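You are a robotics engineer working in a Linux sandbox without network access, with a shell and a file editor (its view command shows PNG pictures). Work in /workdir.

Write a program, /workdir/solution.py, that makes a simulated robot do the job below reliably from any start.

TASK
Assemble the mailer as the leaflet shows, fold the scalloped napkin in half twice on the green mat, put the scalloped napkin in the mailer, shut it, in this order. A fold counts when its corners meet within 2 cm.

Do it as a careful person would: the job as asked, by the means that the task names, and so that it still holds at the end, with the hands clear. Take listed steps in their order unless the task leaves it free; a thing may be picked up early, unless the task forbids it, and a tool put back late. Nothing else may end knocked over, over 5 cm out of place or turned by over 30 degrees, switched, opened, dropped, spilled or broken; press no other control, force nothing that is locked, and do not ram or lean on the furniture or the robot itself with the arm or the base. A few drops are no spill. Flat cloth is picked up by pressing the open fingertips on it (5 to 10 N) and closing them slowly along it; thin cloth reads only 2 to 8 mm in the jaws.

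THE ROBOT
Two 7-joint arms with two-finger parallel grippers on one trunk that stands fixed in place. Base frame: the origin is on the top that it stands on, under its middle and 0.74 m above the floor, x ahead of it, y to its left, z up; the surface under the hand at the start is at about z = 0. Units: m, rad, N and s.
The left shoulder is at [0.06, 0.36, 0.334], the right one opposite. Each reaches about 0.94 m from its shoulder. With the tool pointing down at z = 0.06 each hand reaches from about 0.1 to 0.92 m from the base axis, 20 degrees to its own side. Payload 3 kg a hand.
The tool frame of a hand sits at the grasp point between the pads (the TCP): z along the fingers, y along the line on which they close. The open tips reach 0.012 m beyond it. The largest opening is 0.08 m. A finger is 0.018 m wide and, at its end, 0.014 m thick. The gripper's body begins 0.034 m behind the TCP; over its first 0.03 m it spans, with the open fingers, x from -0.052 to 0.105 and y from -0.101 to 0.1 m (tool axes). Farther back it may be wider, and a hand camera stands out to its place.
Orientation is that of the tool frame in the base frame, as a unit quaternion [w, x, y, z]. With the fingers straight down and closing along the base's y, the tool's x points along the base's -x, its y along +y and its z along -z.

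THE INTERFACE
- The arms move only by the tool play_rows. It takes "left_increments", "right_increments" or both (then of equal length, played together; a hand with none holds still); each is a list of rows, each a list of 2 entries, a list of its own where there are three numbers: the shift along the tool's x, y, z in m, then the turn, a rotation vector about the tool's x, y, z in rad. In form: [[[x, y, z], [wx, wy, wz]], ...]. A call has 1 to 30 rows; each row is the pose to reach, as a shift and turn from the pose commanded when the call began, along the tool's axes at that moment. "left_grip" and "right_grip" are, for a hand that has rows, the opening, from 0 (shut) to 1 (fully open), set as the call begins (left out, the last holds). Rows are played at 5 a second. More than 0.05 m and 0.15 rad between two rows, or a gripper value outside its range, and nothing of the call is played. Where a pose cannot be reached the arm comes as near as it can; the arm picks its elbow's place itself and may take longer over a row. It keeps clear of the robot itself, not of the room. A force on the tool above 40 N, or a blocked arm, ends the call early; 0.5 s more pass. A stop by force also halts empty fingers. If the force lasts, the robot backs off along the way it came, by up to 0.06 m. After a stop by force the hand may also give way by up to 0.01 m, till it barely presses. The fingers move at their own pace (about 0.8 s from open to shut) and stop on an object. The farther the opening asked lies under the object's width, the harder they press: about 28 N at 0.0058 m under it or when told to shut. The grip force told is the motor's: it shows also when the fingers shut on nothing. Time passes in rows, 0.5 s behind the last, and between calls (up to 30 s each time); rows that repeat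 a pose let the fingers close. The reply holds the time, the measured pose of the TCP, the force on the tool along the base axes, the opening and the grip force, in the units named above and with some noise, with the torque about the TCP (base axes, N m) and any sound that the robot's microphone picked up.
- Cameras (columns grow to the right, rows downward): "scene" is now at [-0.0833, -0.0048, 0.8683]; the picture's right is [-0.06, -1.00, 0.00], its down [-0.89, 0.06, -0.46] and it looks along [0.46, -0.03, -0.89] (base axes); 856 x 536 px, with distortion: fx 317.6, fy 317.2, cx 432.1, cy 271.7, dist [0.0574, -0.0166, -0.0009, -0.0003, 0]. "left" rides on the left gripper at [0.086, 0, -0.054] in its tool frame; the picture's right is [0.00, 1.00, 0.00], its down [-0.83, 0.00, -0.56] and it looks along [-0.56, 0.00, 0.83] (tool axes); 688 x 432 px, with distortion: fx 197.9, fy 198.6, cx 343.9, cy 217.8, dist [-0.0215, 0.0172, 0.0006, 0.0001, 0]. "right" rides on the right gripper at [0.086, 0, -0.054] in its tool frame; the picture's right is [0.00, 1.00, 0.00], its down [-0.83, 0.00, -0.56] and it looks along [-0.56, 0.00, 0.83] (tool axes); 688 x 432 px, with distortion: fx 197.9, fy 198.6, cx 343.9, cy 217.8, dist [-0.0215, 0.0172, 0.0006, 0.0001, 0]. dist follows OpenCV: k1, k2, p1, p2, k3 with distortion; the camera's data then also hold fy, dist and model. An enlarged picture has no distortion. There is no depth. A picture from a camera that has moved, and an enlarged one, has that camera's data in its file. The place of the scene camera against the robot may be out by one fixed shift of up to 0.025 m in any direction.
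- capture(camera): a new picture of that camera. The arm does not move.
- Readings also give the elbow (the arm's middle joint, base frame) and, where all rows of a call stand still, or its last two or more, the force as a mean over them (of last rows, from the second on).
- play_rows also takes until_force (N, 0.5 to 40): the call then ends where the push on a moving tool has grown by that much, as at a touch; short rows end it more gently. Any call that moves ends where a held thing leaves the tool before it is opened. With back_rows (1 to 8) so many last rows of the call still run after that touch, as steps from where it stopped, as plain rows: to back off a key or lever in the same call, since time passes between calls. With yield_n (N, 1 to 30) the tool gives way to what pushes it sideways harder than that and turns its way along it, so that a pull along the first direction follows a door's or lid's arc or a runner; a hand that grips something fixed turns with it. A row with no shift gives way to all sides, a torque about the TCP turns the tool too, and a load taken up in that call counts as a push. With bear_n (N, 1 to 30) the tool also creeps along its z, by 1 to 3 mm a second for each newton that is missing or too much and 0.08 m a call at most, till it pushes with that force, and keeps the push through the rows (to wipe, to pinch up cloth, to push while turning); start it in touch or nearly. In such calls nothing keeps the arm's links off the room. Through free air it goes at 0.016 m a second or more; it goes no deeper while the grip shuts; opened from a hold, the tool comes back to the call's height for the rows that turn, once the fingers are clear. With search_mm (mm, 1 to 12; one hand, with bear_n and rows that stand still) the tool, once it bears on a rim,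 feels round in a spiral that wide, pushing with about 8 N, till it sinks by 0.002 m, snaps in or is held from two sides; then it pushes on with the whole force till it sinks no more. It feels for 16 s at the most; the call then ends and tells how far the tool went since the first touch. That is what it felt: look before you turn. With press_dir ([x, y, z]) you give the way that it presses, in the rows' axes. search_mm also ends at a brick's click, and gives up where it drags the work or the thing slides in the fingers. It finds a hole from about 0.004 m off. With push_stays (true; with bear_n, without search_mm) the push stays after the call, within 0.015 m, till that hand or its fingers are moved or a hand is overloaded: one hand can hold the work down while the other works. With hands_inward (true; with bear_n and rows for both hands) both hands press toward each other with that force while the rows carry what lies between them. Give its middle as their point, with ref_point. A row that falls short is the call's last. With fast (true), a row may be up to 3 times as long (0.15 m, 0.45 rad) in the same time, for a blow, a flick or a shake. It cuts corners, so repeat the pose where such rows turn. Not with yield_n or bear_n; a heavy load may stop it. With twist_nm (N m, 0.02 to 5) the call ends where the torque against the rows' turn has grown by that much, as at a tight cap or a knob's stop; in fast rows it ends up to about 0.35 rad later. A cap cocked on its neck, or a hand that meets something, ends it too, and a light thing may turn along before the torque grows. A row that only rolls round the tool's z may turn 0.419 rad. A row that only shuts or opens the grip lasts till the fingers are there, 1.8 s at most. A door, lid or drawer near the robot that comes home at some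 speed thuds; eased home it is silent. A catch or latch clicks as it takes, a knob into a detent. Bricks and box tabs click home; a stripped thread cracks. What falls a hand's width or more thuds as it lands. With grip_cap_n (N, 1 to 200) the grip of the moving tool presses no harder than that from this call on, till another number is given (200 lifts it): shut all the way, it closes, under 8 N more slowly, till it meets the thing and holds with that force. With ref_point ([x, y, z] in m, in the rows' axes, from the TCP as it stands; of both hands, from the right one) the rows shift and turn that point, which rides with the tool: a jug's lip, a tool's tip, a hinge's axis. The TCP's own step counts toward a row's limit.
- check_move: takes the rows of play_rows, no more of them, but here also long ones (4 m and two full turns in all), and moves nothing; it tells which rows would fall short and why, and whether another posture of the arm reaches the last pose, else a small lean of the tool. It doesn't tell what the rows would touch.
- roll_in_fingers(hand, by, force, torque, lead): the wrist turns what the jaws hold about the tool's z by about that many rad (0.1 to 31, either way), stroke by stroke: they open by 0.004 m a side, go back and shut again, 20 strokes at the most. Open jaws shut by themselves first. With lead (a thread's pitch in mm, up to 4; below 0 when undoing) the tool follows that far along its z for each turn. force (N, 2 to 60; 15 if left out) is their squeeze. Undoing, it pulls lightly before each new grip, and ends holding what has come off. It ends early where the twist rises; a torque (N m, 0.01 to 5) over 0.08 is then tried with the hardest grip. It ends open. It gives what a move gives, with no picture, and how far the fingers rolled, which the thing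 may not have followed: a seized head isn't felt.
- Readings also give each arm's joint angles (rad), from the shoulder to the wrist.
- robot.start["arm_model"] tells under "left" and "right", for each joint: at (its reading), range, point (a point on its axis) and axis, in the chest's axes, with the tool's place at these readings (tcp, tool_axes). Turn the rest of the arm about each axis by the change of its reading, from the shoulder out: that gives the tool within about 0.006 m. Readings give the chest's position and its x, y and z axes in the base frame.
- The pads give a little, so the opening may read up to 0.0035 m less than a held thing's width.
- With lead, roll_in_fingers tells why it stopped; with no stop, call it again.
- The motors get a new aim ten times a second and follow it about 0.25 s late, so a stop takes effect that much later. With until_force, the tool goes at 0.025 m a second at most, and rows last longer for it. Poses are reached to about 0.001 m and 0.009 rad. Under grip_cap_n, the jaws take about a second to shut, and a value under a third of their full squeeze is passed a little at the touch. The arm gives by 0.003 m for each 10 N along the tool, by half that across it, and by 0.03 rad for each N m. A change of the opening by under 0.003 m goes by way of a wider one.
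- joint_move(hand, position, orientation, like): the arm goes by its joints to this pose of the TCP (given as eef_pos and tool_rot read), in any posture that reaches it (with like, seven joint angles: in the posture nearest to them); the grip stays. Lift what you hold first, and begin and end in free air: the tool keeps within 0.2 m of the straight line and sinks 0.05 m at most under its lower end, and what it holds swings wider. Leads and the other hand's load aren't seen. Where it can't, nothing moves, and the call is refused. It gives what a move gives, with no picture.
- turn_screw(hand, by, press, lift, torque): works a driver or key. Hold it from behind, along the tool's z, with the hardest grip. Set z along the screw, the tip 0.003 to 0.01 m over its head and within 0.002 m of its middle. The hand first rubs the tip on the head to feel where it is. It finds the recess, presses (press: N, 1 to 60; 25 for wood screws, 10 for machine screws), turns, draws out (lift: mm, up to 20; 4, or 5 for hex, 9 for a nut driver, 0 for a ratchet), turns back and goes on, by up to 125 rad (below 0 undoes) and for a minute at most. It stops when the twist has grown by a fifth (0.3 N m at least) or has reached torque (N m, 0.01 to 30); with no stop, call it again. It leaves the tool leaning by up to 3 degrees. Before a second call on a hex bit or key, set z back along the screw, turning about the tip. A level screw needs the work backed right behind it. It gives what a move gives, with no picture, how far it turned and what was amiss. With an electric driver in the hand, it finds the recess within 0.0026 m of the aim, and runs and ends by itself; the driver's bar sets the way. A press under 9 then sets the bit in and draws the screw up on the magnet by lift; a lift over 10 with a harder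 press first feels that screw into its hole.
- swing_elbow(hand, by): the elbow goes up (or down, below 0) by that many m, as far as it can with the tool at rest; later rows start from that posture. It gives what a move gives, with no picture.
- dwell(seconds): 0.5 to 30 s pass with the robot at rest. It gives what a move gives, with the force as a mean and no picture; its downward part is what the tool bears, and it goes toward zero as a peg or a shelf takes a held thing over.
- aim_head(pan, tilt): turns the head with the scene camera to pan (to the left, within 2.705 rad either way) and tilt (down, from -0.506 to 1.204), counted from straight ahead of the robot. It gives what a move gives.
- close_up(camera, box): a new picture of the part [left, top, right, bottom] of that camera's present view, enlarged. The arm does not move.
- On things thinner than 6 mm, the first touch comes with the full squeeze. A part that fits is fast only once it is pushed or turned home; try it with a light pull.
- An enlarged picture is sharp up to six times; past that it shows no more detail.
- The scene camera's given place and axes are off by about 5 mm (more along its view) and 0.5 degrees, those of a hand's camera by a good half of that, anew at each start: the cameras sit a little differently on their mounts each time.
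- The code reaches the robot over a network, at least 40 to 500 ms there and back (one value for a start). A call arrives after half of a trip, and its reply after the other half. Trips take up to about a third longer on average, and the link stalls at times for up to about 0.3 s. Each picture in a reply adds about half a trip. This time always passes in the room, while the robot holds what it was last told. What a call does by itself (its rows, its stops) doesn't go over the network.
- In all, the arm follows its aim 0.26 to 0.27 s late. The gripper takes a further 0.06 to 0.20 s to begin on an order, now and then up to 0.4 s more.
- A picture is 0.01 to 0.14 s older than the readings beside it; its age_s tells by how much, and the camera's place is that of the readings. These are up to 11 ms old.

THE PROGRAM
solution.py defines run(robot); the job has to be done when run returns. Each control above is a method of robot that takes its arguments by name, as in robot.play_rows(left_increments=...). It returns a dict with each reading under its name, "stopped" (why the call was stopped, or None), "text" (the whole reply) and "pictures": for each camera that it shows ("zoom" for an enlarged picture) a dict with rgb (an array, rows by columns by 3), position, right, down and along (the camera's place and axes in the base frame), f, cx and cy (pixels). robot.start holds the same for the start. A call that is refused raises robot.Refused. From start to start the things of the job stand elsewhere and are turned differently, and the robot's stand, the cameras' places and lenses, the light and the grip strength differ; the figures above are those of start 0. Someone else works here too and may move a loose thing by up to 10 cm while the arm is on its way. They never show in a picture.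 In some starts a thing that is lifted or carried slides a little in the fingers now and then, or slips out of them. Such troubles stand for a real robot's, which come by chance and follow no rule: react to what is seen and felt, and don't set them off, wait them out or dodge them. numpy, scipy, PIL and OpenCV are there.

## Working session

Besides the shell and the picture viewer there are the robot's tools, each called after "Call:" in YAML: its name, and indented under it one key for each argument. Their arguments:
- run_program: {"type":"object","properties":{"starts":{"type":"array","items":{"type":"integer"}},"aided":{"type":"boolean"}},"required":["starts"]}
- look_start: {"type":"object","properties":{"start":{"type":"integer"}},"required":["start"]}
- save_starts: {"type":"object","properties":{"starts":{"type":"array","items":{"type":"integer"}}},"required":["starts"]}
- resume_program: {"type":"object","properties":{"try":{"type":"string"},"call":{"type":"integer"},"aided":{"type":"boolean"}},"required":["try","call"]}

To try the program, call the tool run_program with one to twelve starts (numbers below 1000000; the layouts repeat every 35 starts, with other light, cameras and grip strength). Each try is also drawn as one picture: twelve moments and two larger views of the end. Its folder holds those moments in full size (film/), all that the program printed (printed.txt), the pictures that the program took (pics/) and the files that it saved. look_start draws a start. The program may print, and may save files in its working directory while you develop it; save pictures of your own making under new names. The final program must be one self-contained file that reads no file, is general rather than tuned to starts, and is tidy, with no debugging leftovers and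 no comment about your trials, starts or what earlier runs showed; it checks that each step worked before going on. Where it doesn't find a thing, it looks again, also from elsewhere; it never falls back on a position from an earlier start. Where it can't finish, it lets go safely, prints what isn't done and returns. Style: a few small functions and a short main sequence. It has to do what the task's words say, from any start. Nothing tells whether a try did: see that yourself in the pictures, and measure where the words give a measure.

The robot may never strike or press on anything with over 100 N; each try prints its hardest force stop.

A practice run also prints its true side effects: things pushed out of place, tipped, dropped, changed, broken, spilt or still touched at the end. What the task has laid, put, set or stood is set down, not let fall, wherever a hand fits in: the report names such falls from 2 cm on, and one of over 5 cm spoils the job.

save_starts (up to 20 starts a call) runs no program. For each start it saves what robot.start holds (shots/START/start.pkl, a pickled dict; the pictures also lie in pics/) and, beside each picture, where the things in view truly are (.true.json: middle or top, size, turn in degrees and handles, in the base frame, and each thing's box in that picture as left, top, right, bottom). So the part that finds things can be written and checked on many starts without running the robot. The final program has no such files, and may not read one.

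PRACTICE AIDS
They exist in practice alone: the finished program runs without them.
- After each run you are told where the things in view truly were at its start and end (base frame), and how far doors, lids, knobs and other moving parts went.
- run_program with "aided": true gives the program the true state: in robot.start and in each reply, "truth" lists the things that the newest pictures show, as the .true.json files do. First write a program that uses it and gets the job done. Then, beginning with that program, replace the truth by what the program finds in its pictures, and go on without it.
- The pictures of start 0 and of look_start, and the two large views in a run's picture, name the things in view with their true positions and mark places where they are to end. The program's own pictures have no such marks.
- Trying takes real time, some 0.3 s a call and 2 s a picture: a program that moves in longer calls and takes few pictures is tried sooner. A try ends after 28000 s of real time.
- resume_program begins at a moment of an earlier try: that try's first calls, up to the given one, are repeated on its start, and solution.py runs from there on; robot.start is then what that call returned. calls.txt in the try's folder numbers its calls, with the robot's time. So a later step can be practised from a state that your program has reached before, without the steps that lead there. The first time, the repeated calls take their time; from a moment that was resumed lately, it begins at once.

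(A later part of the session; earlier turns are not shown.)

```bash
cd /workdir; cat src/core.py src/card.py
```

```text
import cv2
import numpy as np
from scipy.spatial.transform import Rotation

HANDS = ('left', 'right')
UP, ACROSS = np.array([0., 0., 1.]), np.array([1., 0., 0.])
TIP = 0.0124          # finger ends beyond the TCP
HALF = 0.0085         # half the width of a finger
THICK = 0.0133        # thickness of a finger end
CARD = 0.003


class Failed(Exception):
    """A step that could not be completed."""


# ---------------------------------------------------------------- geometry

def vec(*values):
    return np.array(values, float)


def sin(degrees):
    return np.sin(np.radians(degrees))


def cos(degrees):
    return np.cos(np.radians(degrees))


def wrap(degrees):
    return (degrees + 180) % 360 - 180


def heading(v):
    return np.degrees(np.arctan2(v[1], v[0]))


def shift(x=0., y=0., z=0.):
    pose = np.eye(4)
    pose[:3, 3] = x, y, z
    return pose


def spin(axis, degrees, about=(0, 0, 0)):
    pose = np.eye(4)
    pose[:3, :3] = Rotation.from_rotvec(np.radians(degrees) * vec(*axis)).as_matrix()
    pose[:3, 3] = about - pose[:3, :3] @ about
    return pose


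def flat(x, y, yaw):
    return shift(x, y) @ spin(UP, yaw)


def apply(pose, points):
    return np.asarray(points, float) @ pose[:3, :3].T + pose[:3, 3]


def tool(at, facing, lean=0., toward=0., point=(0, 0, 0)):
    """Pose of a hand that has `point` (tool axes, from between the finger ends) at `at`.

    `facing` is the direction of its camera side; the wrist leans by `lean` to `toward`.
    """
    turn = spin((-sin(toward), cos(toward), 0), lean) @ spin(UP, facing) @ np.diag([1., -1, -1, 1])
    return shift(*at) @ turn @ shift(-point[0], -point[1], -point[2] - TIP)


def mirror(pose, side):
    """The same hand pose for the other side of the y axis, when `side` is -1."""
    return np.diag([side, 1, 1, 1.]) @ pose @ np.diag([1, side, 1, 1.])


def between(a, b, t):
    pose = np.eye(4)
    turn = Rotation.from_matrix(a[:3, :3].T @ b[:3, :3]).as_rotvec()
    pose[:3, :3] = a[:3, :3] @ Rotation.from_rotvec(turn * t).as_matrix()
    pose[:3, 3] = a[:3, 3] + t * (b[:3, 3] - a[:3, 3])
    return pose


def gap(a, b):
    turn = Rotation.from_matrix(a[:3, :3].T @ b[:3, :3]).magnitude()
    return np.linalg.norm(a[:3, 3] - b[:3, 3]), turn


# ---------------------------------------------------------------- moving the arms

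class Rig:
    """The robot, with the pose that each hand was last told to take."""

    def __init__(self, robot):
        self.robot = robot
        self.now = robot.start
        self.aim = {hand: self.pose(hand) for hand in HANDS}
        self.swing = {'left': 0., 'right': 0.}
        self.folds, self.holder = {}, None

    def call(self, control, **arguments):
        reply = getattr(self.robot, control)(**arguments)
        if 'left_eef_pos' in reply:
            self.now = reply
        return reply

    def pose(self, hand):
        w, x, y, z = self.now[hand + '_tool_rot']
        pose = shift(*self.now[hand + '_eef_pos'])
        pose[:3, :3] = Rotation.from_quat([x, y, z, w]).as_matrix()
        return pose

    def force(self, hand):
        return vec(*self.now[hand + '_ft_force'])

    def width(self, hand):
        return self.now[hand + '_gripper_width']

    def move(self, paths, speed=0.2, rate=0.7, rest=0, grip=None, folding=(), **options):
        """Lead the hands through their lists of poses together.

        `grip` maps hands to openings, `folding` creases to the angles that the move leaves them at.
        """
        self.folds.update(folding)
        paths = {hand: [self.aim[hand]] + list(path) for hand, path in paths.items()}
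        rows = {hand: [] for hand in paths}
        for i in range(max(map(len, paths.values())) - 1):
            legs = {hand: (path[min(i, len(path) - 1)], path[min(i + 1, len(path) - 1)])
                    for hand, path in paths.items()}
            seconds = max(max(far / speed, turn / rate) for far, turn in (gap(*leg) for leg in legs.values()))
            count = max(1, int(np.ceil(5 * seconds - 0.01)))
            for hand, leg in legs.items():
                rows[hand] += [between(*leg, k / count) for k in range(1, count + 1)]
        rows = {hand: poses + poses[-1:] * rest for hand, poses in rows.items()}
        for first in range(0, max(map(len, rows.values())), 30):
            self.play({hand: poses[first:first + 30] for hand, poses in rows.items()}, grip or {}, options)
            grip = None

    def play(self, rows, grip, options, again=1):
        """Play up to 30 rows; after a jolt that has passed, the hands go on to where they were meant to."""
        arguments = dict(options)
        for hand, poses in rows.items():
            steps = [np.linalg.inv(self.aim[hand]) @ pose for pose in poses]
            arguments[hand + '_increments'] = [
                [step[:3, 3].tolist(), Rotation.from_matrix(step[:3, :3]).as_rotvec().tolist()] for step in steps]
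            if hand in grip:
                arguments[hand + '_grip'] = float(np.clip(grip[hand] / 0.08, 0, 1))
        stopped = self.call('play_rows', **arguments)['stopped']
        if not stopped:
            self.aim.update({hand: self.pose(hand) if 'bear_n' in options else poses[-1]
                             for hand, poses in rows.items()})
            return
        count = len(next(iter(rows.values())))
        meant = {hand: rows.get(hand, [self.aim[hand]] * count) for hand in HANDS}
        self.aim = {hand: self.pose(hand) for hand in HANDS}
        if not again:
            raise Failed('a move was stopped: %s' % stopped)
        row = int(np.argmin([sum(np.dot(gap(self.aim[hand], meant[hand][i]), (1, 0.1)) for hand in rows)
                             for i in range(count)]))
        back = max(gap(self.aim[hand], meant[hand][row])[0] for hand in HANDS)
        steps = np.linspace(0, 1, int(back / 0.006) + 3)[1:]
        self.play({hand: [between(self.aim[hand], meant[hand][row], t) for t in steps] for hand in HANDS}, {}, {}, 0)
        self.play({hand: poses[row:] for hand, poses in rows.items()}, grip, options, 0)

    def swing_to(self, hand, pose, posture):
        """Go by the joints, to end in `posture`."""
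        turn = np.roll(Rotation.from_matrix(pose[:3, :3]).as_quat(), 1)
        stopped = self.call('joint_move', hand=hand, position=pose[:3, 3].tolist(), orientation=turn.tolist(),
                            like=posture.tolist())['stopped']
        self.aim[hand] = self.pose(hand)
        if stopped:
            raise Failed('a move was stopped: %s' % stopped)

    def go(self, hand, *poses, grip=None, **options):
        self.move({hand: poses}, grip=None if grip is None else {hand: grip}, **options)

    def set_grip(self, hand, opening, rest=4):
        self.go(hand, self.aim[hand], grip=opening, rest=rest)

    def press(self, hand, touching, newtons):
        """From just above, come down to the pose `touching` and keep a push there."""
        self.go(hand, shift(z=0.004) @ touching, speed=0.08)
        self.go(hand, shift(z=-0.0005 * newtons) @ touching, speed=0.01, rest=1)


# ---------------------------------------------------------------- the mailer
# Mailer frame: origin on the table under the middle of the base, x to its right, y to its lid.

WALL_Y = 0.0865       # front and back creases
WALL = 0.0475         # height of the front wall
LID_REACH = 0.2575    # from the back crease to the edge of the tuck


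def both_halves(half):
    return half + [(-x, y) for x, y in half[::-1]]


def card_panels():
    """Panel name: parent, a point of its crease, the way it runs from there, flat outline."""
    panels = {
        'base': (None, (0, 0), (1, 0), both_halves([(.098, -.0865), (.098, .0865)])),
        'front': ('base', (0, -.0865), (0, -1), both_halves([(.095, -.0865), (.095, -.134), (.0105, -.134),
                                                            (.0074, -.1266), (.001, -.1235)])[::-1]),
        'back': ('base', (0, .0865), (0, 1), both_halves([(.095, .0865), (.095, .1346)])),
        'lid': ('back', (0, .1346), (0, 1), both_halves([(.087, .1346), (.087, .3043)])),
        'tuck': ('lid', (0, .3043), (0, 1), both_halves([(.082, .3043), (.082, .322), (.079, .333),
                                                        (.071, .341), (.06, .344)]))}
    ear = [(.095, .0885), (.173, .0895), (.177, .094), (.177, .116), (.152, .128), (.095, .132)]
    sided = {
        'front ear': ('front', .095, [(x, -y) for x, y in ear]),
        'back ear': ('back', .095, ear),
        'outer': ('base', .098, [(.098, -.0865), (.1463, -.0865), (.1463, .0865), (.098, .0865)]),
        'top': ('outer', .1463, [(.1463, -.083), (.153, -.083), (.153, .083), (.1463, .083)]),
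        'inner': ('top', .153, [(.153, -.083), (.1985, -.0805), (.1985, -.062), (.2015, -.06), (.2015, -.032),
                                (.1985, -.03), (.1985, .03), (.2015, .032), (.2015, .06), (.1985, .062),
                                (.1985, .0805), (.153, .083)]),
        'wing': ('lid', .087, [(.087, .137), (.095, .141), (.107, .158), (.119, .185), (.1255, .208),
                               (.1255, .283), (.087, .296)])}
    for side in (1, -1):
        for name, (parent, crease, outline) in sided.items():
            panels[name, side] = (parent if parent in panels else (parent, side), (side * crease, 0), (side, 0),
                                  [(side * x, y) for x, y in outline])
    return panels


PANELS = card_panels()


def panel_poses(box, folds):
    """Where each panel has been taken from its flat place, with the creases at the angles `folds`."""
    poses = {None: box}
    for name, (parent, crease, way, _) in PANELS.items():
        poses[name] = poses[parent] @ spin((way[1], -way[0], 0), folds.get(name, 0), (*crease, CARD / 2))
    return poses


def card_points(box, folds, above=-1.):
    """Points spread over the card, leaving out those lower than `above`."""
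    points = []
    for name, pose in panel_poses(box, folds).items():
        if name:
            rim = np.array(PANELS[name][3])
            rim = np.concatenate([np.linspace(a, b, int(np.linalg.norm(b - a) / 0.03) + 1, endpoint=False)
                                  for a, b in zip(rim, np.roll(rim, -1, 0))])
            spread = np.concatenate([rim, (rim[::2] + rim.mean(0)) / 2, [rim.mean(0)]])
            points.append(apply(pose, np.c_[spread, np.full(len(spread), CARD / 2)]))
    points = np.concatenate(points)
    points = points[points[:, 2] > above]
    return points[np.unique(np.round(points / 0.012), axis=0, return_index=True)[1]]
```

```bash
cd /workdir; cat src/box.py
```

```text
# ---------------------------------------------------------------- assembling the mailer

def sweep(start, end, step=6):
    return np.linspace(start, end, int(abs(end - start) / step) + 2)


def hold_down(rig, hand, touching, newtons=14, opening=0.08):
    let_go(rig)
    travel(rig, hand, shift(z=0.015) @ touching, opening)
    rig.press(hand, touching, newtons)


def hold_side(rig, hand, side, lean=0):
    """Press on a flat side wall; a hand that leans out has its camera outside."""
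    touching = tool((0.185, -0.005, CARD), 0 if lean else 180, lean, 0, (HALF, 0, 0))
    hold_down(rig, hand, rig.box @ mirror(touching, side))


def let_up(rig, hand, height=0.06):
    rig.go(hand, shift(z=0.008) @ rig.aim[hand], speed=0.03)
    rig.go(hand, shift(z=height) @ rig.aim[hand])


def take_front_wall(rig, hand='left', side=-1):
    """Grip the front wall upright near its end on `side`, leaning out of the other hand's way."""
    def at(y, z):
        return shift(y=y) @ spin(ACROSS, 5, (0, -WALL_Y, 0)) @ mirror(tool((0.066, -WALL_Y, z), 0, 15, 0), side)
    if rig.holder == (hand, side):
        return
    let_go(rig)
    early = -0.01 if rig.folds['front'] < 70 else 0
    travel(rig, hand, rig.box @ at(early, 0.065), grip=0.08 if early else 0.05)
    rig.go(hand, rig.box @ at(early, 0.018), speed=0.08)
    if early:
        rig.go(hand, rig.box @ at(0, 0.018), grip=0.06, speed=0.02)
        rig.go(hand, rig.aim[hand], grip=0.03, rest=1)
    rig.set_grip(hand, 0)
    rig.holder, rig.held, rig.folds['front'] = (hand, side), at(0, 0.018), 85


def hold_front_wall(rig, hand, side, newtons=10):
    take_front_wall(rig, hand, side)
    rig.go(hand, shift(z=-0.0004 * newtons) @ rig.box @ rig.held, speed=0.01)


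def let_go(rig):
    if rig.holder:
        hand, rig.holder = rig.holder[0], None
        rig.go(hand, rig.box @ rig.held, speed=0.02)
        rig.folds['front'] = 86 if rig.folds.get(('inner', 1)) or rig.folds.get(('inner', -1)) else 52
        release(rig, hand, 0.08 if rig.folds['front'] < 70 else 0.03)


def release(rig, hand, opening=0.08, back=0.05):
    rig.set_grip(hand, opening)
    rig.go(hand, rig.aim[hand] @ shift(z=-back), speed=0.1)


def slide_box(rig, path):
    places = [between(a, b, t) for a, b in zip([rig.box] + path, path) for t in np.linspace(0, 1, 7)]
    rig.go(rig.holder[0], *[place @ rig.held for place in places], speed=0.08, rate=0.5, rest=1)
    rig.box = path[-1]


def edge_pose(first, second, lean=0., overlap=0.):
    """Open fingers at a flap's edge (frame: y into the flap); each is given as (advance, height)."""
    (y1, z1), (y2, z2) = first, second
    span = 0.08 + THICK
    return (shift(0, (y1 + y2) / 2, (z1 + z2) / 2 + 0.07 * abs(z1 - z2))
            @ spin(UP, np.degrees((y1 - y2) / span))
            @ spin((0, -1, 0), np.degrees((z1 - z2) / span))
            @ tool((0, 0, 0), -90, lean, -90, (-HALF, 0, -overlap)))


def walk_edge_up(rig, hand, edge, load=0.0035, high=0.015):
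    """Get the edge of a flat flap onto the faces of the fingers; returns the edge frame as felt.

    One finger lifts the edge by friction, the other stays on the table and takes it over.
    """
    start = shift(z=-0.0002) @ edge @ edge_pose((-0.004, 0), (-0.008, 0))
    travel(rig, hand, shift(z=0.02) @ start, grip=0.08)
    rig.go(hand, start, speed=0.025, rest=1)
    inward = edge[:3, 1]
    rig.go(hand, start, rest=8, bear_n=4, press_dir=(start[:3, :3].T @ inward).tolist())
    edge = edge @ shift(y=(rig.aim[hand] - start)[:3, 3] @ inward - 0.004)
    for steps in ([((load - 0.0005, 0), (-0.004, 0))],
                  [((load, high), (-0.004, 0))],
                  [((load, high), (0, 0)), ((load, high), (load, 0)), ((load - 0.002, high), (load + 0.0007, 0)),
                   ((-0.002, high), (load + 0.0007, 0))],
                  [((-0.002, 0), (load + 0.0007, 0)), ((load, 0), (load, 0))]):
        rig.go(hand, *[edge @ edge_pose(*step) for step in steps], speed=0.01, rate=0.2, rest=2)
    rig.go(hand, *[edge @ edge_pose((load, high), (load, high), lean, (high - 2 * HALF * sin(lean)) / cos(lean))
                   for lean in (8, 16, 24, 32)], rest=2)
    return edge


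def raise_front_wall(rig):
    hold_down(rig, 'right', rig.box @ tool((0, 0.04, CARD + 0.0533 * sin(5.5)), 180, 5.5, 90), 18)
    edge = walk_edge_up(rig, 'left', rig.box @ flat(0, -WALL_Y - WALL, 0))
    arc = [(WALL * (1 - cos(t)) + 0.0035, 0.012 + WALL * sin(t)) for t in (10, 18, 26, 35, 50, 70, 90)]
    rig.go('left', *[edge @ edge_pose(p, p, 35, 0.007) for p in arc], speed=0.02, rate=0.3, rest=2)
    rig.go('left', shift(*-0.045 * edge[:3, 1]) @ rig.aim['left'], speed=0.04)
    rig.folds['front'] = 48
    let_up(rig, 'right')


def lid_arc(box, start, end):
    """Poses of a hand behind the lid that take it from one slope to another."""
    poses = []
    for slope in sweep(start, end):
        r = LID_REACH - np.interp(slope, (15, 30, 60, 112, 135, 155), (0.004, 0.01, 0.02, 0.03, 0.11, 0.14))
        lean = np.interp(slope, (15, 45, 100, 130, 155), (5, 12, 20, 20, 15))
        poses.append(box @ tool((0, WALL_Y + r * cos(slope), r * sin(slope)), 90, lean, 90, (-HALF, 0, 0)))
    return poses


def raise_back_wall(rig, x=0.07, lean=12, angle=58):
    """Break the back crease by swinging the base up round it."""
    def swung(start, end):
        return [rig.box @ shift(0, 2 * WALL_Y - 0.171 * cos(t) - 0.002 * (1 - sin(t)), 0.171 * sin(t)) @ rig.held
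                for t in sweep(start, end)]
    hold_down(rig, 'right', rig.box @ tool((x, 0.11, CARD), 90, lean, 90, (HALF, 0, 0)), 15, 0)
    take_front_wall(rig)
    rig.go('left', *swung(0, angle), speed=0.08, rest=1)
    rig.call('dwell', seconds=3)
    rig.go('left', *swung(angle, 34), speed=0.1)
    rig.go('right', shift(z=0.008) @ rig.aim['right'], speed=0.03)
    rig.go('right', rig.box @ shift(0.03, 0.03, 0.12) @ np.linalg.inv(rig.box) @ rig.aim['right'])
    rig.go('left', *swung(34, 0), speed=0.1, rest=1, folding={'back': 26})


def crease_back_wall(rig, hand, side, lean, angle=145):
    hold_side(rig, other(hand), side, lean)
    start = rig.folds['back'] - 11
    travel(rig, hand, lid_arc(rig.box, start, start)[0], grip=0.05)
    rig.go(hand, *lid_arc(rig.box, start, angle), speed=0.12, rest=1, folding={'back': angle})
    rig.call('dwell', seconds=4)
    rig.go(hand, *lid_arc(rig.box, angle, 65), speed=0.12, rest=1, folding={'back': 78})
    let_up(rig, other(hand))


def fold_ear(rig, hand, side, end):
    """Fold an ear of the front (`end` -1) or back (1) wall far enough that it stays square."""
    name = 'back ear' if end > 0 else 'front ear'
    wall = panel_poses(np.eye(4), rig.folds)[name.split()[0]]

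    def pusher(t, clear=0.):
        ear = wall @ spin((0, -1, 0), t, (0.095, 0, CARD / 2))
        normal = -ear[:3, 2]
        if end > 0:
            pose, along = tool((0, 0, 0), np.interp(t, (10, 110, 150), (0, -75, -95)), 12, -65), 0.068
        else:
            pose, along = tool((0, 0, 0), 0, 10, 40), 0.05
        corners = [pose[:3, :3] @ (x, y * (THICK + 0.25 * z), -z) for x in (-HALF, HALF) for y in (-1, 1)
                   for z in (0, 0.018)]
        stand_off = CARD / 2 + clear - min(corner @ normal for corner in corners)
        at = apply(ear, (0.095 + np.interp(t, (0, 140), (along, 0.043)), end * (WALL_Y + 0.018), CARD / 2))
        return rig.box @ mirror(shift(*at + stand_off * normal) @ pose, side)
    first, last = rig.folds.get((name, side), 0), 161 if end > 0 else 157
    start = pusher(first - 3, 0.008)
    travel(rig, hand, shift(*0.025 * side * (end > 0) * rig.box[:3, 0]) @ start, grip=0)
    rig.go(hand, start, *[pusher(t) for t in sweep(first, last, 10)], speed=0.06, rest=1)
    rig.call('dwell', seconds=3)
    rig.go(hand, *[pusher(t) for t in sweep(last, 80, 10)], speed=0.08)
    rig.go(hand, shift(*0.02 * side * (end > 0) * rig.box[:3, 0] + 0.05 * UP) @ rig.aim[hand])
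    rig.folds[name, side] = 90


def fold_ears(rig, hand, side):
    hold_front_wall(rig, other(hand), -side)
    fold_ear(rig, hand, side, -1)
    fold_ear(rig, hand, side, 1)


def close_side(rig, hand, side):
    """Stand a side wall up, roll its inner wall over the ears and pinch the tabs home."""
    def pusher(x, z, lean, across):
        """The point of the finger ends that lies `across` from the hand's middle, inward, is at (x, z)."""
        return rig.box @ mirror(tool((x, -0.046, z), -90, lean, 0, (0, across, 0)), side)

    def on_arc(t, opening=0.):
        r = np.interp(t, (7, 40), (0.087, 0.083))
        return pusher(0.098 + r * cos(t), CARD / 2 + r * sin(t), 20, opening / 2 + THICK)

    def on_inner_wall(bend, along):
        x = 0.098 - 0.0067 * sin(bend / 2) - along * sin(bend) + CARD / 2 * cos(bend)
        z = 0.0498 + 0.0067 * cos(bend / 2) + along * cos(bend) + CARD / 2 * sin(bend)
        return pusher(x, z, 20, wide / 2 + THICK)
    holder, wide = other(hand), 0.05
    hold_front_wall(rig, holder, -side)
    held, pressing = rig.box @ rig.held, rig.aim[holder]
    far = 0.098 if rig.folds.get(('inner', -side)) else 0.2
    roll = spin(rig.box[:3, 1], -side * np.degrees(0.048 / (0.2 + far)), apply(rig.box, (-side * far, 0, 0)))
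    travel(rig, hand, shift(*0.035 * side * rig.box[:3, 0] + 0.004 * UP) @ on_arc(7), grip=0)
    rig.go(holder, held, roll @ held, speed=0.04, rate=0.15, rest=1)
    rig.go(hand, on_arc(7), speed=0.04, rest=1)
    rig.go(holder, held, pressing, speed=0.02, rate=0.1, rest=1)
    rig.go(hand, *[on_arc(t) for t in sweep(7, 52)], speed=0.04, rest=1)
    rig.go(hand, *[on_arc(t, wide) for t in sweep(66, 88)], grip=wide, speed=0.04, rest=1)
    rig.go(hand, *[on_inner_wall(t, 0.026 + t / 7000) for t in sweep(10, 70, 10)], speed=0.03, rest=1)
    rig.go(hand, pusher(0.119, 0.038, 20, -wide / 2), speed=0.02)
    rig.go(hand, pusher(0.102, 0.036, 10, -0.018), pusher(0.083, 0.033, 0, 0), grip=0.036, speed=0.02)
    for z in (0.033, 0.018, 0.013, 0.02, 0.016):
        rig.go(hand, pusher(0.088, z, 0, 0), pusher(0.0935, z, 0, 0), grip=0.027, speed=0.025)
        rig.set_grip(hand, 0, rest=3)
        closed = rig.width(hand) < 0.0115
        rig.set_grip(hand, 0.027, rest=1)
        if closed:
            break
    press_side(rig, hand, side)


def press_side(rig, hand, side):
    def pusher(x, z):
        return rig.box @ mirror(tool((x, -0.046, z), -90), side)
    rig.go(hand, pusher(0.0948, 0.06), pusher(0.115, 0.06), speed=0.08)
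    rig.press(hand, pusher(0.115, 0.0513), 16)
    rig.go(hand, pusher(0.115, 0.075), speed=0.05)
    rig.folds.update({(name, side): 90 for name in ('outer', 'top', 'inner', 'front ear', 'back ear')})
    rig.folds['back'] = 86


# ---------------------------------------------------------------- the lid
# Lid frame: origin on its hinge, z along it, y out of its top; its tilt is 0 upright and 90 shut.

LID = 0.1697


def lid_frame(tilt):
    return shift(0, 0.089, 0.0495) @ spin(ACROSS, tilt)


def lid_tilt(rig):
    return rig.folds['back'] + rig.folds['lid'] - 90


def fold_wing(rig, hand, side, lean=45, facing=0, angle=105):
    def gripping(t, back=0.):
        pose = spin(UP, -t, (0.087, 0, 0)) @ tool((0.104, 0, 0.132), facing, lean, 0) @ shift(z=-back)
        return rig.box @ lid_frame(lid_tilt(rig)) @ mirror(pose, side)
    hold_front_wall(rig, other(hand), -side)
    travel(rig, hand, gripping(0, 0.045), grip=0.05)
    rig.go(hand, gripping(0), speed=0.08)
    rig.set_grip(hand, 0)
    rig.go(hand, *[gripping(t) for t in sweep(0, angle, 8)], rest=1, folding={('wing', side): angle})
    rig.call('dwell', seconds=3)
    rig.go(hand, *[gripping(t) for t in sweep(angle, 60, 8)], folding={('wing', side): 60})
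    release(rig, hand, 0.03, 0.045)


def fold_tuck(rig, hand, side, lean=0, angle=100):
    def gripping(t, back=0.):
        pose = spin(ACROSS, t, (0, 0, LID)) @ tool((0, 0, LID + 0.008), 0, lean, 0) @ shift(z=-back)
        return rig.box @ lid_frame(start) @ shift(z=-0.002 * min(1, t / 15)) @ mirror(pose, side)
    start = lid_tilt(rig)
    let_go(rig)
    travel(rig, hand, gripping(0, 0.045), grip=0.06)
    rig.go(hand, gripping(0), speed=0.08)
    rig.set_grip(hand, 0)
    rig.go(hand, *[gripping(t) for t in sweep(0, angle, 8)], rest=1, folding={'tuck': angle})
    rig.call('dwell', seconds=3)
    rig.go(hand, *[gripping(t) for t in sweep(angle, 58, 8)], folding={'tuck': 58})
    release(rig, hand, 0.03, 0.045)


def lower_lid(rig, pitch=55, lean=45, end=68):
    """Clamp the wings in with both hands and bring the lid down till the side walls hold them."""
    def clamps(tilt, out=0., sink=0.):
        pose = (shift(0.085 + out, -0.011, 0.12 - sink) @ spin(UP, -6) @ spin(ACROSS, -pitch)
                @ tool((0, 0, 0), 0, lean, 0, (-HALF, 0, 0)))
        return {hand: rig.box @ lid_frame(tilt) @ mirror(pose, side) for hand, side in zip(HANDS, (-1, 1))}

    def both(stages, **options):
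        rig.move({hand: [stage[hand] for stage in stages] for hand in HANDS}, **options)
    let_go(rig)
    start = lid_tilt(rig)
    for hand in HANDS:
        travel(rig, hand, clamps(start, 0.04)[hand], grip=0)
    both([clamps(start, 0.02), clamps(start)], speed=0.02, rest=1, folding={('wing', 1): 90, ('wing', -1): 90})
    both([clamps(t, 0, np.interp(t, (start, start + 5, 45), (0, 0.002, 0.001))) for t in sweep(start, end, 4)],
         speed=0.05, rest=1, folding={'lid': end + 4})
    both([clamps(end, 0.015), clamps(end, 0.04)], speed=0.04)


def tuck_in(rig, hand, stop_lean=15, toward=90, side=-1):
    """With the other hand as a stop behind the mailer, curl the tuck in behind the front wall and press the lid shut."""
    def curling(tilt, out=0.):
        pose = spin(ACROSS, -90) @ tool((0, -0.166 - out, -0.02), 0, 32, -90, (0, 0.02, 0))
        return rig.box @ lid_frame(tilt) @ mirror(pose, side)

    def on_lid(z):
        return rig.box @ mirror(tool((0, -0.07, z), 0, 0, 0, (0, -0.0266, 0)), side)
    stop = rig.box @ tool((0, 0.092, 0.03), 90, stop_lean, toward, (-HALF, 0, 0))
    travel(rig, other(hand), shift(*0.012 * rig.box[:3, 1]) @ stop, grip=0.08)
    rig.go(other(hand), stop, speed=0.03)
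    travel(rig, hand, shift(z=0.015) @ curling(68, 0.03), grip=0.04)
    rig.go(hand, curling(68, 0.03), curling(68), speed=0.03, rest=1, folding={'tuck': 102})
    rig.go(hand, *[curling(t) for t in sweep(68, 80, 3)], speed=0.02, rest=1, folding={'lid': 84})
    rig.go(hand, curling(80, 0.015), on_lid(0.11), speed=0.05)
    rig.go(hand, on_lid(0.06), speed=0.04)
    rig.press(hand, on_lid(0.0511), 8)
    rig.call('dwell', seconds=4)
    let_up(rig, hand)
    rig.go(other(hand), shift(*0.015 * rig.box[:3, 1]) @ stop, speed=0.05)
    rig.folds.update(lid=90, tuck=90)


def shut_lid(rig, pitch, side):
    lower_lid(rig, pitch)
    tuck_in(rig, 'left', 25, 60, side)
```

```bash
cd /workdir; cat src/plan.py; cat dev/aid.py dev/f5.py
```

```text
# ---------------------------------------------------------------- reach and clearance

BACK_WALL, SIDE_WALL = 0.38, 0.83     # from the middle of the mat
MAT = 0.158                           # half its size
CLEAR = 0.03


class Arm:
    """Kinematics of one arm, for many postures at once."""

    def __init__(self, start, hand):
        model, chest = start['arm_model'][hand], vec(*start['chest position'])
        self.side = 1 if hand == 'left' else -1
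        self.zero = vec(*model['at'])
        self.low, self.high = np.transpose(model['range'])
        self.points = model['point'] + chest
        self.axes = model['axis'] / np.linalg.norm(model['axis'], axis=1, keepdims=True)
        self.tool = shift(*(model['tcp'] + chest))
        self.tool[:3, :3] = Rotation.from_matrix(np.transpose(model['tool_axes'])).as_matrix()
        self.inward = -self.side * np.sign(self.forward(np.array([[0, 0, 0, 1.5, 0, 1.5, 0]]))[2][5, 0, 1])

    def forward(self, q):
        """Tool poses, and a point and the direction of every joint axis."""
        pose, points, axes = np.tile(np.eye(4), (len(q), 1, 1)), [], []
        for point, axis, angle in zip(self.points, self.axes, (q - self.zero).T):
            points.append(pose[:, :3] @ np.r_[point, 1])
            axes.append(pose[:, :3, :3] @ axis)
            joint = np.tile(np.eye(4), (len(q), 1, 1))
            joint[:, :3, :3] = Rotation.from_rotvec(np.outer(angle, axis)).as_matrix()
            joint[:, :3, 3] = point - joint[:, :3, :3] @ point
            pose = pose @ joint
        return pose @ self.tool, np.array(points), np.array(axes)

    def solve(self, q, goals, rounds=4, swing=None):
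        """Postures near `q` that reach the goals, and by how much they miss them.

        `swing` asks for an elbow that far out of the upright plane through shoulder and wrist.
        """
        low, high = self.low + 0.02, self.high - 0.02
        for left in range(rounds, -1, -1):
            pose, points, axes = self.forward(q)
            turn = Rotation.from_matrix(goals[:, :3, :3] @ pose[:, :3, :3].transpose(0, 2, 1)).as_rotvec()
            error = np.c_[goals[:, :3, 3] - pose[:, :3, 3], 0.3 * turn]
            if not left:
                return q, np.linalg.norm(error, axis=1)
            slope = np.concatenate([np.cross(axes, pose[:, :3, 3] - points), 0.3 * axes], 2).transpose(1, 2, 0)
            eased = (slope * np.clip(np.minimum(q - low, high - q) / 0.3, 0.02, 1)[:, None]).transpose(0, 2, 1)
            inverse = eased @ np.linalg.inv(slope @ eased + 1e-4 * np.eye(6))
            drift = 0.3 * (np.maximum(0, 0.5 - q + low) - np.maximum(0, 0.5 - high + q))
            if swing is not None:
                out = np.cross(UP, points[5] - points[0]) * self.side
                out /= np.linalg.norm(out, axis=1, keepdims=True)
                lever = (np.cross(axes[:3], points[3] - points[:3]) * out).sum(2).T
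                drift[:, :3] += 10 * lever * (swing - ((points[3] - points[0]) * out).sum(1))[:, None]
            step = (inverse @ error[..., None] + (left > 2) * (np.eye(7) - inverse @ slope) @ drift[..., None])[..., 0]
            q = np.clip(q + step / np.maximum(1, abs(step).max(1, keepdims=True) / 0.3), low, high)

    def reach(self, goals, swing=0.):
        """Elbow-up postures for the goals, found afresh."""
        wrist = goals[:, :3, 3] - 0.2 * goals[:, :3, 2] - self.points[0]
        q = np.tile([0, 0.3, 0, 2.2, 0, 0.64, 0], (len(goals), 1))
        q[:, 0] = np.arctan2(wrist[:, 1], wrist[:, 0]) * np.sign(self.axes[0, 2])
        pose, _, axes = self.forward(q)
        roll = np.radians(facing_of(goals) - facing_of(pose)) * np.sign(axes[6, :, 2])
        middle = (self.low[6] + self.high[6]) / 2
        q[:, 6] = (roll - middle + np.pi) % (2 * np.pi) - np.pi + middle
        return self.solve(np.clip(q, self.low + 0.05, self.high - 0.05), goals, 14, swing)[0]

    def balls(self, q):
        """The arm as balls (x, y, z, radius): 4 column, 4 upper arm, 13 forearm, 15 hand, 2 fingers."""
        pose, p, a = self.forward(q)
        bulge = p[5] + 0.075 * self.inward * a[5]

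        def hand(x, y, z):
            return pose[:, :3] @ (x, y, z, 1)
        links = [(p[0] - 0.22 * UP, p[0], .085, 4), (p[1], p[2], .075, 4),
                 (p[3] - .055 * a[3], p[3] + .055 * a[3], .065, 2), (bulge + .4 * (p[3] - p[5]), bulge, .05, 3),
                 (p[3], p[4], .065, 6), (p[5] - .03 * a[5], p[5] + .03 * a[5], .06, 2),
                 (hand(0, 0, -.25), hand(0, 0, -.12), .052, 4), (hand(.085, 0, -.068),) * 2 + (.022, 1),
                 (hand(-.02, -.075, -.061), hand(-.02, .075, -.061), .027, 5),
                 (hand(.01, -.075, -.061), hand(.01, .075, -.061), .027, 5),
                 (hand(0, -.04, 0), hand(0, .04, 0), .012, 2)]
        return np.stack([np.c_[start + t * (end - start), np.full(len(q), radius)]
                         for start, end, radius, count in links for t in np.linspace(0, 1, count)], 1)


def facing_of(poses):
    """Direction of the camera side of hands, as it would be if they stood upright."""
    x, z = poses[..., :3, 0], poses[..., :3, 2]
    x = x - x[..., 2:] * (z - UP) / (z[..., 2:] - 1)
    return np.degrees(np.arctan2(x[..., 1], x[..., 0]))


def as_balls(points):
    return np.concatenate([points, np.zeros(points.shape[:-1] + (1,))], -1)


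def apart(a, b):
    """Least gap between two sets of balls, for each of many cases."""
    centres = a[..., :, None, :3].astype('f4') - b[..., None, :, :3].astype('f4')
    gaps = np.sqrt(np.einsum('...i,...i', centres, centres)) - a[..., :, None, 3] - b[..., None, :, 3]
    return gaps.min((-1, -2), initial=1.)


def room_gap(rig, balls):
    x, y, z, radius = np.moveaxis(balls, -1, 0)
    front, end = rig.leaflet
    leaflet = np.linalg.norm(np.maximum(0, [0.93 * (front + 0.4 * z - x), end - y, z - 0.265]), axis=0) + 0.01
    return (np.min([rig.mat[0] + BACK_WALL - x, y - rig.mat[1] + SIDE_WALL - 0.015, leaflet], 0) - radius).min(-1)


def arm_gap(rig, hand, q):
    """How much an arm in the postures `q` has to spare, and its balls."""
    arm = rig.arms[hand]
    balls = arm.balls(q)
    pole = np.hypot(balls[:, 8:, 0] + 0.05, balls[:, 8:, 1]) - balls[:, 8:, 3] - 0.02
    return np.min([0.4 * np.minimum(q - arm.low, arm.high - q).min(1) - 0.01, apart(balls[:, 19:], balls[:, :5]),
                   room_gap(rig, balls[:, 8:]), pole.min(1)], 0), balls


def posture(rig, hand):
    return np.array([rig.now[hand + '_joint angles']])


def other(hand):
    return HANDS[hand == 'left']


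def raised(arm, q, pose, heights=(0.07, 0.12, 0.18, 0.25, 0.32)):
    """Postures with the hand lifted from `pose` to each of the heights."""
    found = []
    for height in heights:
        q = arm.solve(q, (shift(z=max(0., height - pose[2, 3])) @ pose)[None], 6)[0]
        found.append(q[0])
    return found


def best_route(rig, hand, goal):
    """Postures on the way up, across and down to `goal` that keep clear of things; and the room to spare."""
    arm, start = rig.arms[hand], posture(rig, hand)
    end = arm.reach(goal[None], rig.swing[hand])
    ups, downs = raised(arm, start, rig.aim[hand]), raised(arm, end, goal)
    middles = np.array([(up + down) / 2 for up in ups for down in downs])
    poses = arm.forward(middles)[0]
    detours = [arm.solve(middles, shift(*by) @ poses, 6, rig.swing[hand])[0]
               for by in ((0, 0, .1), (.12, 0, 0), (-.12, 0, 0), (0, .12, 0), (0, -.12, 0))]
    routes = np.array([(start[0], ups[i // len(downs)], middle, downs[i % len(downs)], end[0])
                       for some in [middles] + detours for i, middle in enumerate(some)])
    card = as_balls(card_points(rig.box, rig.folds, 0.02))
    neighbour = rig.arms[other(hand)].balls(posture(rig, other(hand)))[0]
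    spare, tips = np.ones(len(routes)), []
    for leg, count in enumerate((2, 8, 8, 3)):
        for t in np.linspace(0, 1, count + 1)[:-1] + 0.5 / count:
            room, balls = arm_gap(rig, hand, (1 - t) * routes[:, leg] + t * routes[:, leg + 1])
            near = apart(balls[:, 8:] if leg in (1, 2) else balls[:, 8:-12], card) + 0.01
            low = balls[:, -12:, 2].min(1) - 0.02 if leg in (1, 2) else room
            spare = np.min([spare, room, near, low, apart(balls[:, 8:], neighbour) + 0.01], 0)
            tips.append(balls[:, -1, :3])
    effort = np.linalg.norm(np.diff(tips, axis=0), axis=2).sum(0) + 0.2 * (np.arange(len(routes)) >= len(middles))
    best = np.argmin(effort + 30 * np.maximum(0, CLEAR - spare))
    return routes[best, [1, 3] if best < len(middles) else [1, 2, 3]], spare[best]


def travel(rig, hand, goal, grip=None):
    if isinstance(rig, Rehearsal):
        return rig.jump(hand, goal)
    postures, rig.spare = best_route(rig, hand, goal)
    poses = rig.arms[hand].forward(postures)[0]
    rise = max(0., poses[0, 2, 3] - rig.aim[hand][2, 3])
    if rise > 0.01 or grip is not None and abs(grip - rig.width(hand)) > 0.005:
        rig.go(hand, shift(z=rise) @ rig.aim[hand], grip=grip)
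    for pose, q in zip(poses[1:], postures[1:]):
        rig.swing_to(hand, pose, q)
    rig.go(hand, goal, grip=grip)


class Rehearsal(Rig):
    """Stands in for the robot and notes the poses that a step asks for, in the mailer's frame."""

    def __init__(self, folds):
        self.box, self.folds = np.eye(4), dict(folds)
        self.aim, self.moments, self.holder = {}, [], None

    def call(self, control, **arguments):
        pass

    def width(self, hand):
        return 0.

    def jump(self, hand, goal):
        self.aim[hand] = goal
        self.moments.append((hand, goal, True, dict(self.folds)))

    def move(self, paths, folding=(), **_):
        before = dict(self.folds)
        for hand, path in paths.items():
            for part, pose in enumerate(path, 1):
                for name in folding:
                    self.folds[name] = np.interp(part, (0, len(path)), (before.get(name, 0), folding[name]))
                far, turn = gap(pose, [moment[1] for moment in self.moments if moment[0] == hand][-1])
                if far > 0.04 or turn > 0.3:
                    self.moments.append((hand, pose, False, dict(self.folds)))
            self.aim[hand] = path[-1]


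def card_gap(rig, places, folds):
    """How far the card stays from the mat, the room and the right arm's foot, at each of `places`."""
    points = as_balls(card_points(np.eye(4), folds) @ places[:, :3, :3].transpose(0, 2, 1) + places[:, None, :3, 3])
    x, y, z = points[..., 0], points[..., 1], points[..., 2]
    mat = np.maximum(np.maximum(abs(x - rig.mat[0]), abs(y - rig.mat[1])) - MAT, z - 0.01) + CLEAR
    foot = np.maximum(x - 0.15, abs(y + 0.36) - 0.09) + 0.015
    return np.minimum(np.minimum(mat, foot).min(1), room_gap(rig, points) + 0.01)


def step_gap(rig, step, places):
    """How much there is to spare when `step` is done with the mailer at each of `places`."""
    trial = Rehearsal(rig.folds)
    step(trial)
    spare, q, balls = card_gap(rig, places, rig.folds), {}, {}
    for hand, pose, afresh, folds in trial.moments:
        arm, goals = rig.arms[hand], places @ pose
        q[hand], miss = arm.solve(arm.reach(goals, rig.swing[hand]) if afresh else q[hand], goals, 5)
        room, balls[hand] = arm_gap(rig, hand, q[hand])
        room = np.where(miss > 0.004, -miss, room)
        links = np.concatenate([some[:, 8:21] for some in balls.values()], 1)
        links[..., :3] = (links[..., :3] - places[:, None, :3, 3]) @ places[:, :3, :3]
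        spare = np.min([spare, room, apart(links, as_balls(card_points(np.eye(4), folds, 0.1))) + 0.02], 0)
        if len(balls) == 2:
            spare = np.minimum(spare, apart(balls['left'][:, 8:], balls['right']) + 0.015)
    return spare


def slide_gap(rig, grip, path):
    """How much there is to spare while the mailer is taken by `grip` through the places `path`."""
    places = np.array([between(a, b, t) for a, b in zip([rig.box] + path, path) for t in np.linspace(0, 1, 8)])
    trial = Rehearsal(rig.folds)
    take_front_wall(trial, *grip)
    spare = card_gap(rig, places, trial.folds)
    spare = [np.maximum(spare, spare - min(spare[0] - 0.025, 0)).min() + 0.005]
    hand, arm = grip[0], rig.arms[grip[0]]
    q = posture(rig, hand) if grip == rig.holder else arm.reach((rig.box @ trial.held)[None], rig.swing[hand])
    for place in places:
        q, miss = arm.solve(q, (place @ trial.held)[None], 6)
        room, balls = arm_gap(rig, hand, q)
        spare += [-miss[0] if miss[0] > 0.004 else room[0] + 0.01,
                  apart(balls[0, 8:21], as_balls(card_points(place, trial.folds, 0.1))) + 0.03]
    return min(spare)


def best_place(rig, ways, yaws):
    """Which of the `ways` of doing a step has most room, and where the mailer should stand for it.

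    Returns the way, the grip on the front wall that takes the mailer there (None if it may stay) and its path.
    """
    here = [step_gap(rig, way, rig.box[None])[0] for way in ways]
    rig.spare = max(here),
    if max(here) < CLEAR:
        places = np.array([flat(x, rig.mat[1] - y, yaw) for x in np.arange(0.28, 0.56, 0.03)
                           for y in np.arange(0.29, 0.58, 0.03) for yaw in yaws])
        places = places[card_gap(rig, places, rig.folds) > 0.015]
        spare = np.minimum([step_gap(rig, way, places) for way in ways], CLEAR + 0.01)
        worth = spare.max(0) - [np.dot(gap(rig.box, place), (0.02, 0.004)) for place in places]
        grips = sorted([('left', -1), ('right', 1), ('left', 1), ('right', -1)], key=lambda grip: grip != rig.holder)
        for i in np.argsort(-worth)[:12]:
            if spare[:, i].max() < max(here) + 0.006:
                continue
            middle = between(rig.box, places[i], 0.5)
            for grip in grips:
                for path in [[]] + [[shift(x, y) @ middle] for x, y in ((0, -.06), (.06, -.06), (-.06, -.06), (0, -.12))]:
                    if slide_gap(rig, grip, path + [places[i]]) > 0.022:
                        rig.spare += spare[:, i].max(),
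                        return ways[spare[:, i].argmax()], grip, path + [places[i]]
    return ways[np.argmax(here)], None, []


def swept(rig, step):
    """The hand that begins `step`, and the room that it and the card take up till the other hand joins in."""
    trial = Rehearsal(rig.folds)
    step(trial)
    first, balls = trial.moments[0][0], []
    arm = rig.arms[first]
    for hand, pose, afresh, folds in trial.moments:
        if hand != first:
            break
        goal = (rig.box @ pose)[None]
        q = arm.solve(arm.reach(goal, rig.swing[hand]) if afresh else q, goal, 5)[0]
        balls += [arm.balls(q)[0, 8:], as_balls(card_points(rig.box, folds, 0.06))]
        if afresh:
            balls.append(arm.balls(arm.solve(q, shift(z=0.1) @ goal, 5)[0])[0, 8:])
    return first, np.concatenate(balls)


def stand_clear(rig, hand, balls):
    """Take a hand to a resting place, unless it is well away from `balls` already."""
    arm, y = rig.arms[hand], rig.mat[1]
    if apart(arm.balls(posture(rig, hand))[0, 8:], balls) > 0.05:
        return
    if hand == 'left':
        rests = [tool((x, y + by, z), 150) for x, by, z in ((.33, -.03, .2), (.33, .1, .2), (.38, .28, .3))]
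    else:
        rests = [tool((x, max(y - by, -0.62), z), 190) for z in (.3, .42, .54) for by in (.55, .66) for x in (.42, .52, .33)]
    room, arms = arm_gap(rig, hand, arm.reach(np.array(rests), rig.swing[hand]))
    travel(rig, hand, rests[np.argmax(np.min([room + 0.025, apart(arms[:, 8:], balls), 0.065 + 0 * room], 0))])

# ---------------------------------------------------------------- dev aids
np.set_printoptions(precision=4,suppress=True,linewidth=200)
SHORT={'front wall':'F','back wall':'B','left front ear':'lfe','right front ear':'rfe','left back ear':'lbe','right back ear':'rbe','left outer wall':'lo','left wall top':'lt','left inner wall':'li','right outer wall':'ro','right wall top':'rt','right inner wall':'ri','lid':'lid','left lid wing':'lw','right lid wing':'rw','tuck flap':'tk'}
class Dev(Rig):
    verbose=True; spare=None; box=None
    def __init__(s,robot):
        s.T={}; s.n=0; s.shown={}; s.note(robot.start); Rig.__init__(s,robot); s.cams=dict(robot.start.get('pictures') or {})
    def note(s,r):
        for t in r.get('truth') or []: s.T[t['name']]=t
    def call(s,name,**k):
        s.n+=1; r=Rig.call(s,name,**k); s.note(r)
        s.cams.update(r.get('pictures') or {})
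        if 'left_elbow' in r and not globals().get('MOCK'):
            import json
            open('joints.jsonl','a').write(json.dumps({k:v for k,v in r.items() if k.startswith(('left_','right_','clock'))})+'\n')
        extra=[l for l in r.get('text','').split('\n') if l and not l.startswith(('clock','left_','right_','chest','head','stops so far','picture','left joints','right joints'))]
        if name=='joint_move': print('#%d %.0fs jm %s dq %.2f'%(s.n,s.now['clock'],k['hand'][0],abs(posture(s,k['hand'])[0]-k['like']).max()),' | '.join(extra)[:200])
        if name in('play_rows','dwell') and (s.verbose or extra):
            import sys
            f=sys._getframe(1)
            while f.f_code.co_name in('play','move','go','set_grip','press','call'): f=f.f_back
            s.show('%s:%d'%(f.f_code.co_name[:9],f.f_lineno-f.f_code.co_firstlineno),[h for h in HANDS if np.linalg.norm(s.force(h))>1.5 or h+'_grip' in k])
            if extra: print('     !!',' | '.join(extra)[:260])
        return r
    def angle(s,k): return s.T.get('mailer '+{v:k for k,v in SHORT.items()}[k],{'now':0})['now']
    def show(s,tag='',hands=()):
        out=''; m=s.T.get('mailer')
        if m:
            cur={'M':(*np.round(np.array(m['centre'])*1000).astype(int).tolist(),int(m['yaw']),m.get('tilt'))}
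            cur.update({v:int(round(s.T['mailer '+k]['now'])) for k,v in SHORT.items() if 'mailer '+k in s.T})
            for k,v in cur.items():
                if (s.shown.get(k)!=v if k=='M' else abs(s.shown.get(k,0)-v)>1): out+=' %s=%s'%(k,str(v).replace(' ','')); s.shown[k]=v
        print('#%d %.0fs %s%s'%(s.n,s.now['clock'],tag,out),*['%s%s w%.0f'%(h[0].upper(),str(np.round(s.force(h)).astype(int).tolist()).replace(' ',''),1000*s.width(h)) for h in hands])
    def free(s,*hands,z=0.03):
        s.move({h:[shift(z=z)@s.aim[h]] for h in hands},rest=2,speed=0.08)
        for h in hands: s.aim[h]=s.pose(h)
    def snap(s,c='scene'): return s.call('capture',camera=c)['pictures'][c]
    def zoom(s,p,size=0.5,c='scene'):
        cam=s.cams.get(c) or s.snap(c)
        P=vec(*p)-cam['position']; z=P@cam['along']; u=(cam['cx']+cam['f']*(P@cam['right'])/z,cam['cy']+cam['f']*(P@cam['down'])/z); w=size/2*cam['f']/z
        H,W=cam['rgb'].shape[:2]
        return s.call('close_up',camera=c,box=[int(x) for x in (max(0,u[0]-w),max(0,u[1]-w*.7),min(W,u[0]+w),min(H,u[1]+w*.7))])['pictures']['zoom']
    def setup(s,box=None,folds=None):
        s.arms={h:Arm(s.robot.start if 'arm_model' in s.robot.start else START0,h) for h in HANDS}
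        if 'green mat' not in s.T or 'mailer leaflet' not in s.T: s.snap()
        s.mat=vec(*s.T.get('green mat',{'top':(.37,.18)})['top'][:2]); l=s.T.get('mailer leaflet',{'centre':[s.mat[0]+.265,s.mat[1]-.02]})['centre']; s.leaflet=(l[0]-.097,l[1]-.215)
        s.folds=dict(folds or {}); s.box=box
        if box is None or not globals().get('MOCK'): s.truth()
    def holding(s,hand,side):
        s.holder=hand,side; s.held=spin(ACROSS,5,(0,-WALL_Y,0))@mirror(tool((0.066,-WALL_Y,0.018),0,15,0),side)
        if not globals().get('MOCK'): b=s.pose(hand)@np.linalg.inv(s.held); print('grip box',b[:3,3],heading(b[:,0])%360)
    def need(s,**k):
        if globals().get('MOCK'): return
        s.zoom(s.box[:3,3]+UP*.08,.5); s.show('check')
        for n,(a,b) in k.items():
            if not a<=s.angle(n)<=b: raise SystemExit('%s=%s'%(n,s.angle(n)))
    def truth(s,look=False):
        if globals().get('MOCK') and s.box is not None: return
        if look: s.snap()
        m=s.T['mailer']; s.box=flat(m['centre'][0],m['centre'][1],m['yaw'])
    def park(s,*hands):
        for h in hands or HANDS:
            P=parked(s,h)
            if gap(P,s.aim[h])[0]>.005: travel(s,h,P)
    def do(s,step,yaws,*variants):
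        ways=[functools.partial(lambda v,r:step(r,*v),v) for v in variants]
        way,h,path=best_place(s,ways,range(yaws[0],yaws[1]+1,10)); print('==',step.__name__,way.args[0],'spare',np.array(s.spare),h,[(np.round(t[:2,3],2).tolist(),round(heading(t[:,0])%360)) for t in path])
        if h is not None:
            if h!=s.holder: let_go(s); s.truth()
            def sliding(t): take_front_wall(t,*h); slide_box(t,[np.linalg.inv(s.box)@p for p in path])
            balls=[swept(s,sliding)[1]]+[as_balls(card_points(between(a,b,t),s.folds,.06)) for a,b in zip([s.box]+path,path) for t in(.33,.67,1)]
            stand_clear(s,other(h[0]),np.concatenate(balls)); take_front_wall(s,*h); slide_box(s,path)
        t=Rehearsal(s.folds); way(t)
        if t.holder!=s.holder or not t.holder:
            let_go(s); s.truth(); first,balls=swept(s,way); stand_clear(s,other(first),balls)
        way(s)
        if not globals().get('MOCK') and s.folds.get(('inner',1)): s.folds.update(back=s.angle('B'),lid=s.angle('lid'))
def parked(rig,hand):
    return tool((0.33,rig.mat[1]+0.05,0.2),150) if hand=='left' else tool((0.42,max(rig.mat[1]-0.6,-0.45),0.34),190)
import functools
_travel=travel
def travel(rig,hand,goal,grip=None):
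    _travel(rig,hand,goal,grip)
    if not isinstance(rig,Rehearsal) and rig.spare<0.015: print('     route spare %s %.3f'%(hand,rig.spare),goal[:3,3])
START0={'arm_model': {'left': {'at': [0.21607, -0.05044, 0.10263, 2.11569, 0.00576, 1.076, 0.31625], 'range': [[-2.86234, 2.86234], [-1.72788, 1.72788], [-2.86234, 2.86234], [0.10472, 3.03687], [-2.86234, 2.86234], [-0.57596, 3.12414], [-3.64774, 2.07694]], 'point': [[0.06, 0.36, 0.0], [0.06, 0.36, 0.0], [0.0445, 0.3634, 0.3156], [0.1227, 0.3376, 0.3198], [0.481, 0.22, 0.2101], [0.481, 0.22, 0.2101], [0.5647, 0.1927, 0.1031]], 'axis': [[0.0, 0.0, -1.0], [0.2143, 0.9768, 0.0], [0.0492, -0.0108, -0.9987], [0.3132, 0.9497, 0.0052], [-0.8366, 0.2733, 0.4748], [0.3106, 0.9506, 0.0001], [-0.0001, -0.0001, 1.0]], 'slides': [False, False, False, False, False, False, False], 'tcp': [0.5647, 0.1927, 0.0031], 'tool_axes': [[-1.0, -0.0004, -0.0001], [-0.0004, 1.0, 0.0001], [0.0001, 0.0001, -1.0]]}, 'right': {'at': [0.08412, -0.47927, 0.14434, 2.53457, 0.07522, 1.08333, 0.17663], 'range': [[-2.86234, 2.86234], [-1.72788, 1.72788], [-2.86234, 2.86234], [0.10472, 3.03687], [-2.86234, 2.86234], [-0.57596, 3.12414], [-3.64774, 2.07694]], 'point': [[0.06, -0.36, 0.0], [0.06, -0.36, 0.0], [-0.0852, -0.3722, 0.2804], [-0.014, -0.3543, 0.3181], [0.3568, -0.2817, 0.2109], [0.3568, -0.2817, 0.2109], [0.4434, -0.2662, 0.1039]], 'axis': [[0.0, 0.0, 1.0], [-0.084, 0.9965, 0.0], [-0.4594, -0.0387, 0.8874], [-0.2103, 0.9754, -0.0663], [0.8697, 0.1556, -0.4685], [-0.1761, 0.9844, 0.0], [-0.0001, 0.0, -1.0]], 'slides': [False, False, False, False, False, False, False], 'tcp': [0.4434, -0.2662, 0.0039], 'tool_axes': [[-1.0, -0.0004, 0.0001], [-0.0004, 1.0, 0.0], [-0.0001, 0.0, -1.0]]}}, 'chest position': [0.0, -0.0001, 0.334]}

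def guarded(f):
    def g(robot):
        try: f(robot)
        except Failed as e: print('FAILED',e)
    return g
@guarded
def run(robot):
    F={'front':85,'back':85,'lid':8,('front ear',1):80,('back ear',1):75}; F.update({(n,-1):90 for n in('outer','top','inner','front ear','back ear')})
    r=Dev(robot); r.setup(flat(.491,-.203,280),F)
    r.do(fold_ears,(230,310),('right',1))
    r.do(close_side,(230,310),('right',1)); r.need(rt=(70,100),ri=(80,110))
    r.do(fold_wing,(240,320),('right',1,45),('right',1,38)); r.need(rw=(45,100))
    r.do(fold_wing,(110,200),('right',-1,45),('right',-1,38)); r.need(lw=(45,100))
    r.do(fold_tuck,(110,280),('right',1),('right',-1),('left',1)); r.need(tk=(45,100))
    r.do(shut_lid,(260,280),(55,1),(55,-1),(65,1))
    r.park(); r.need()
```

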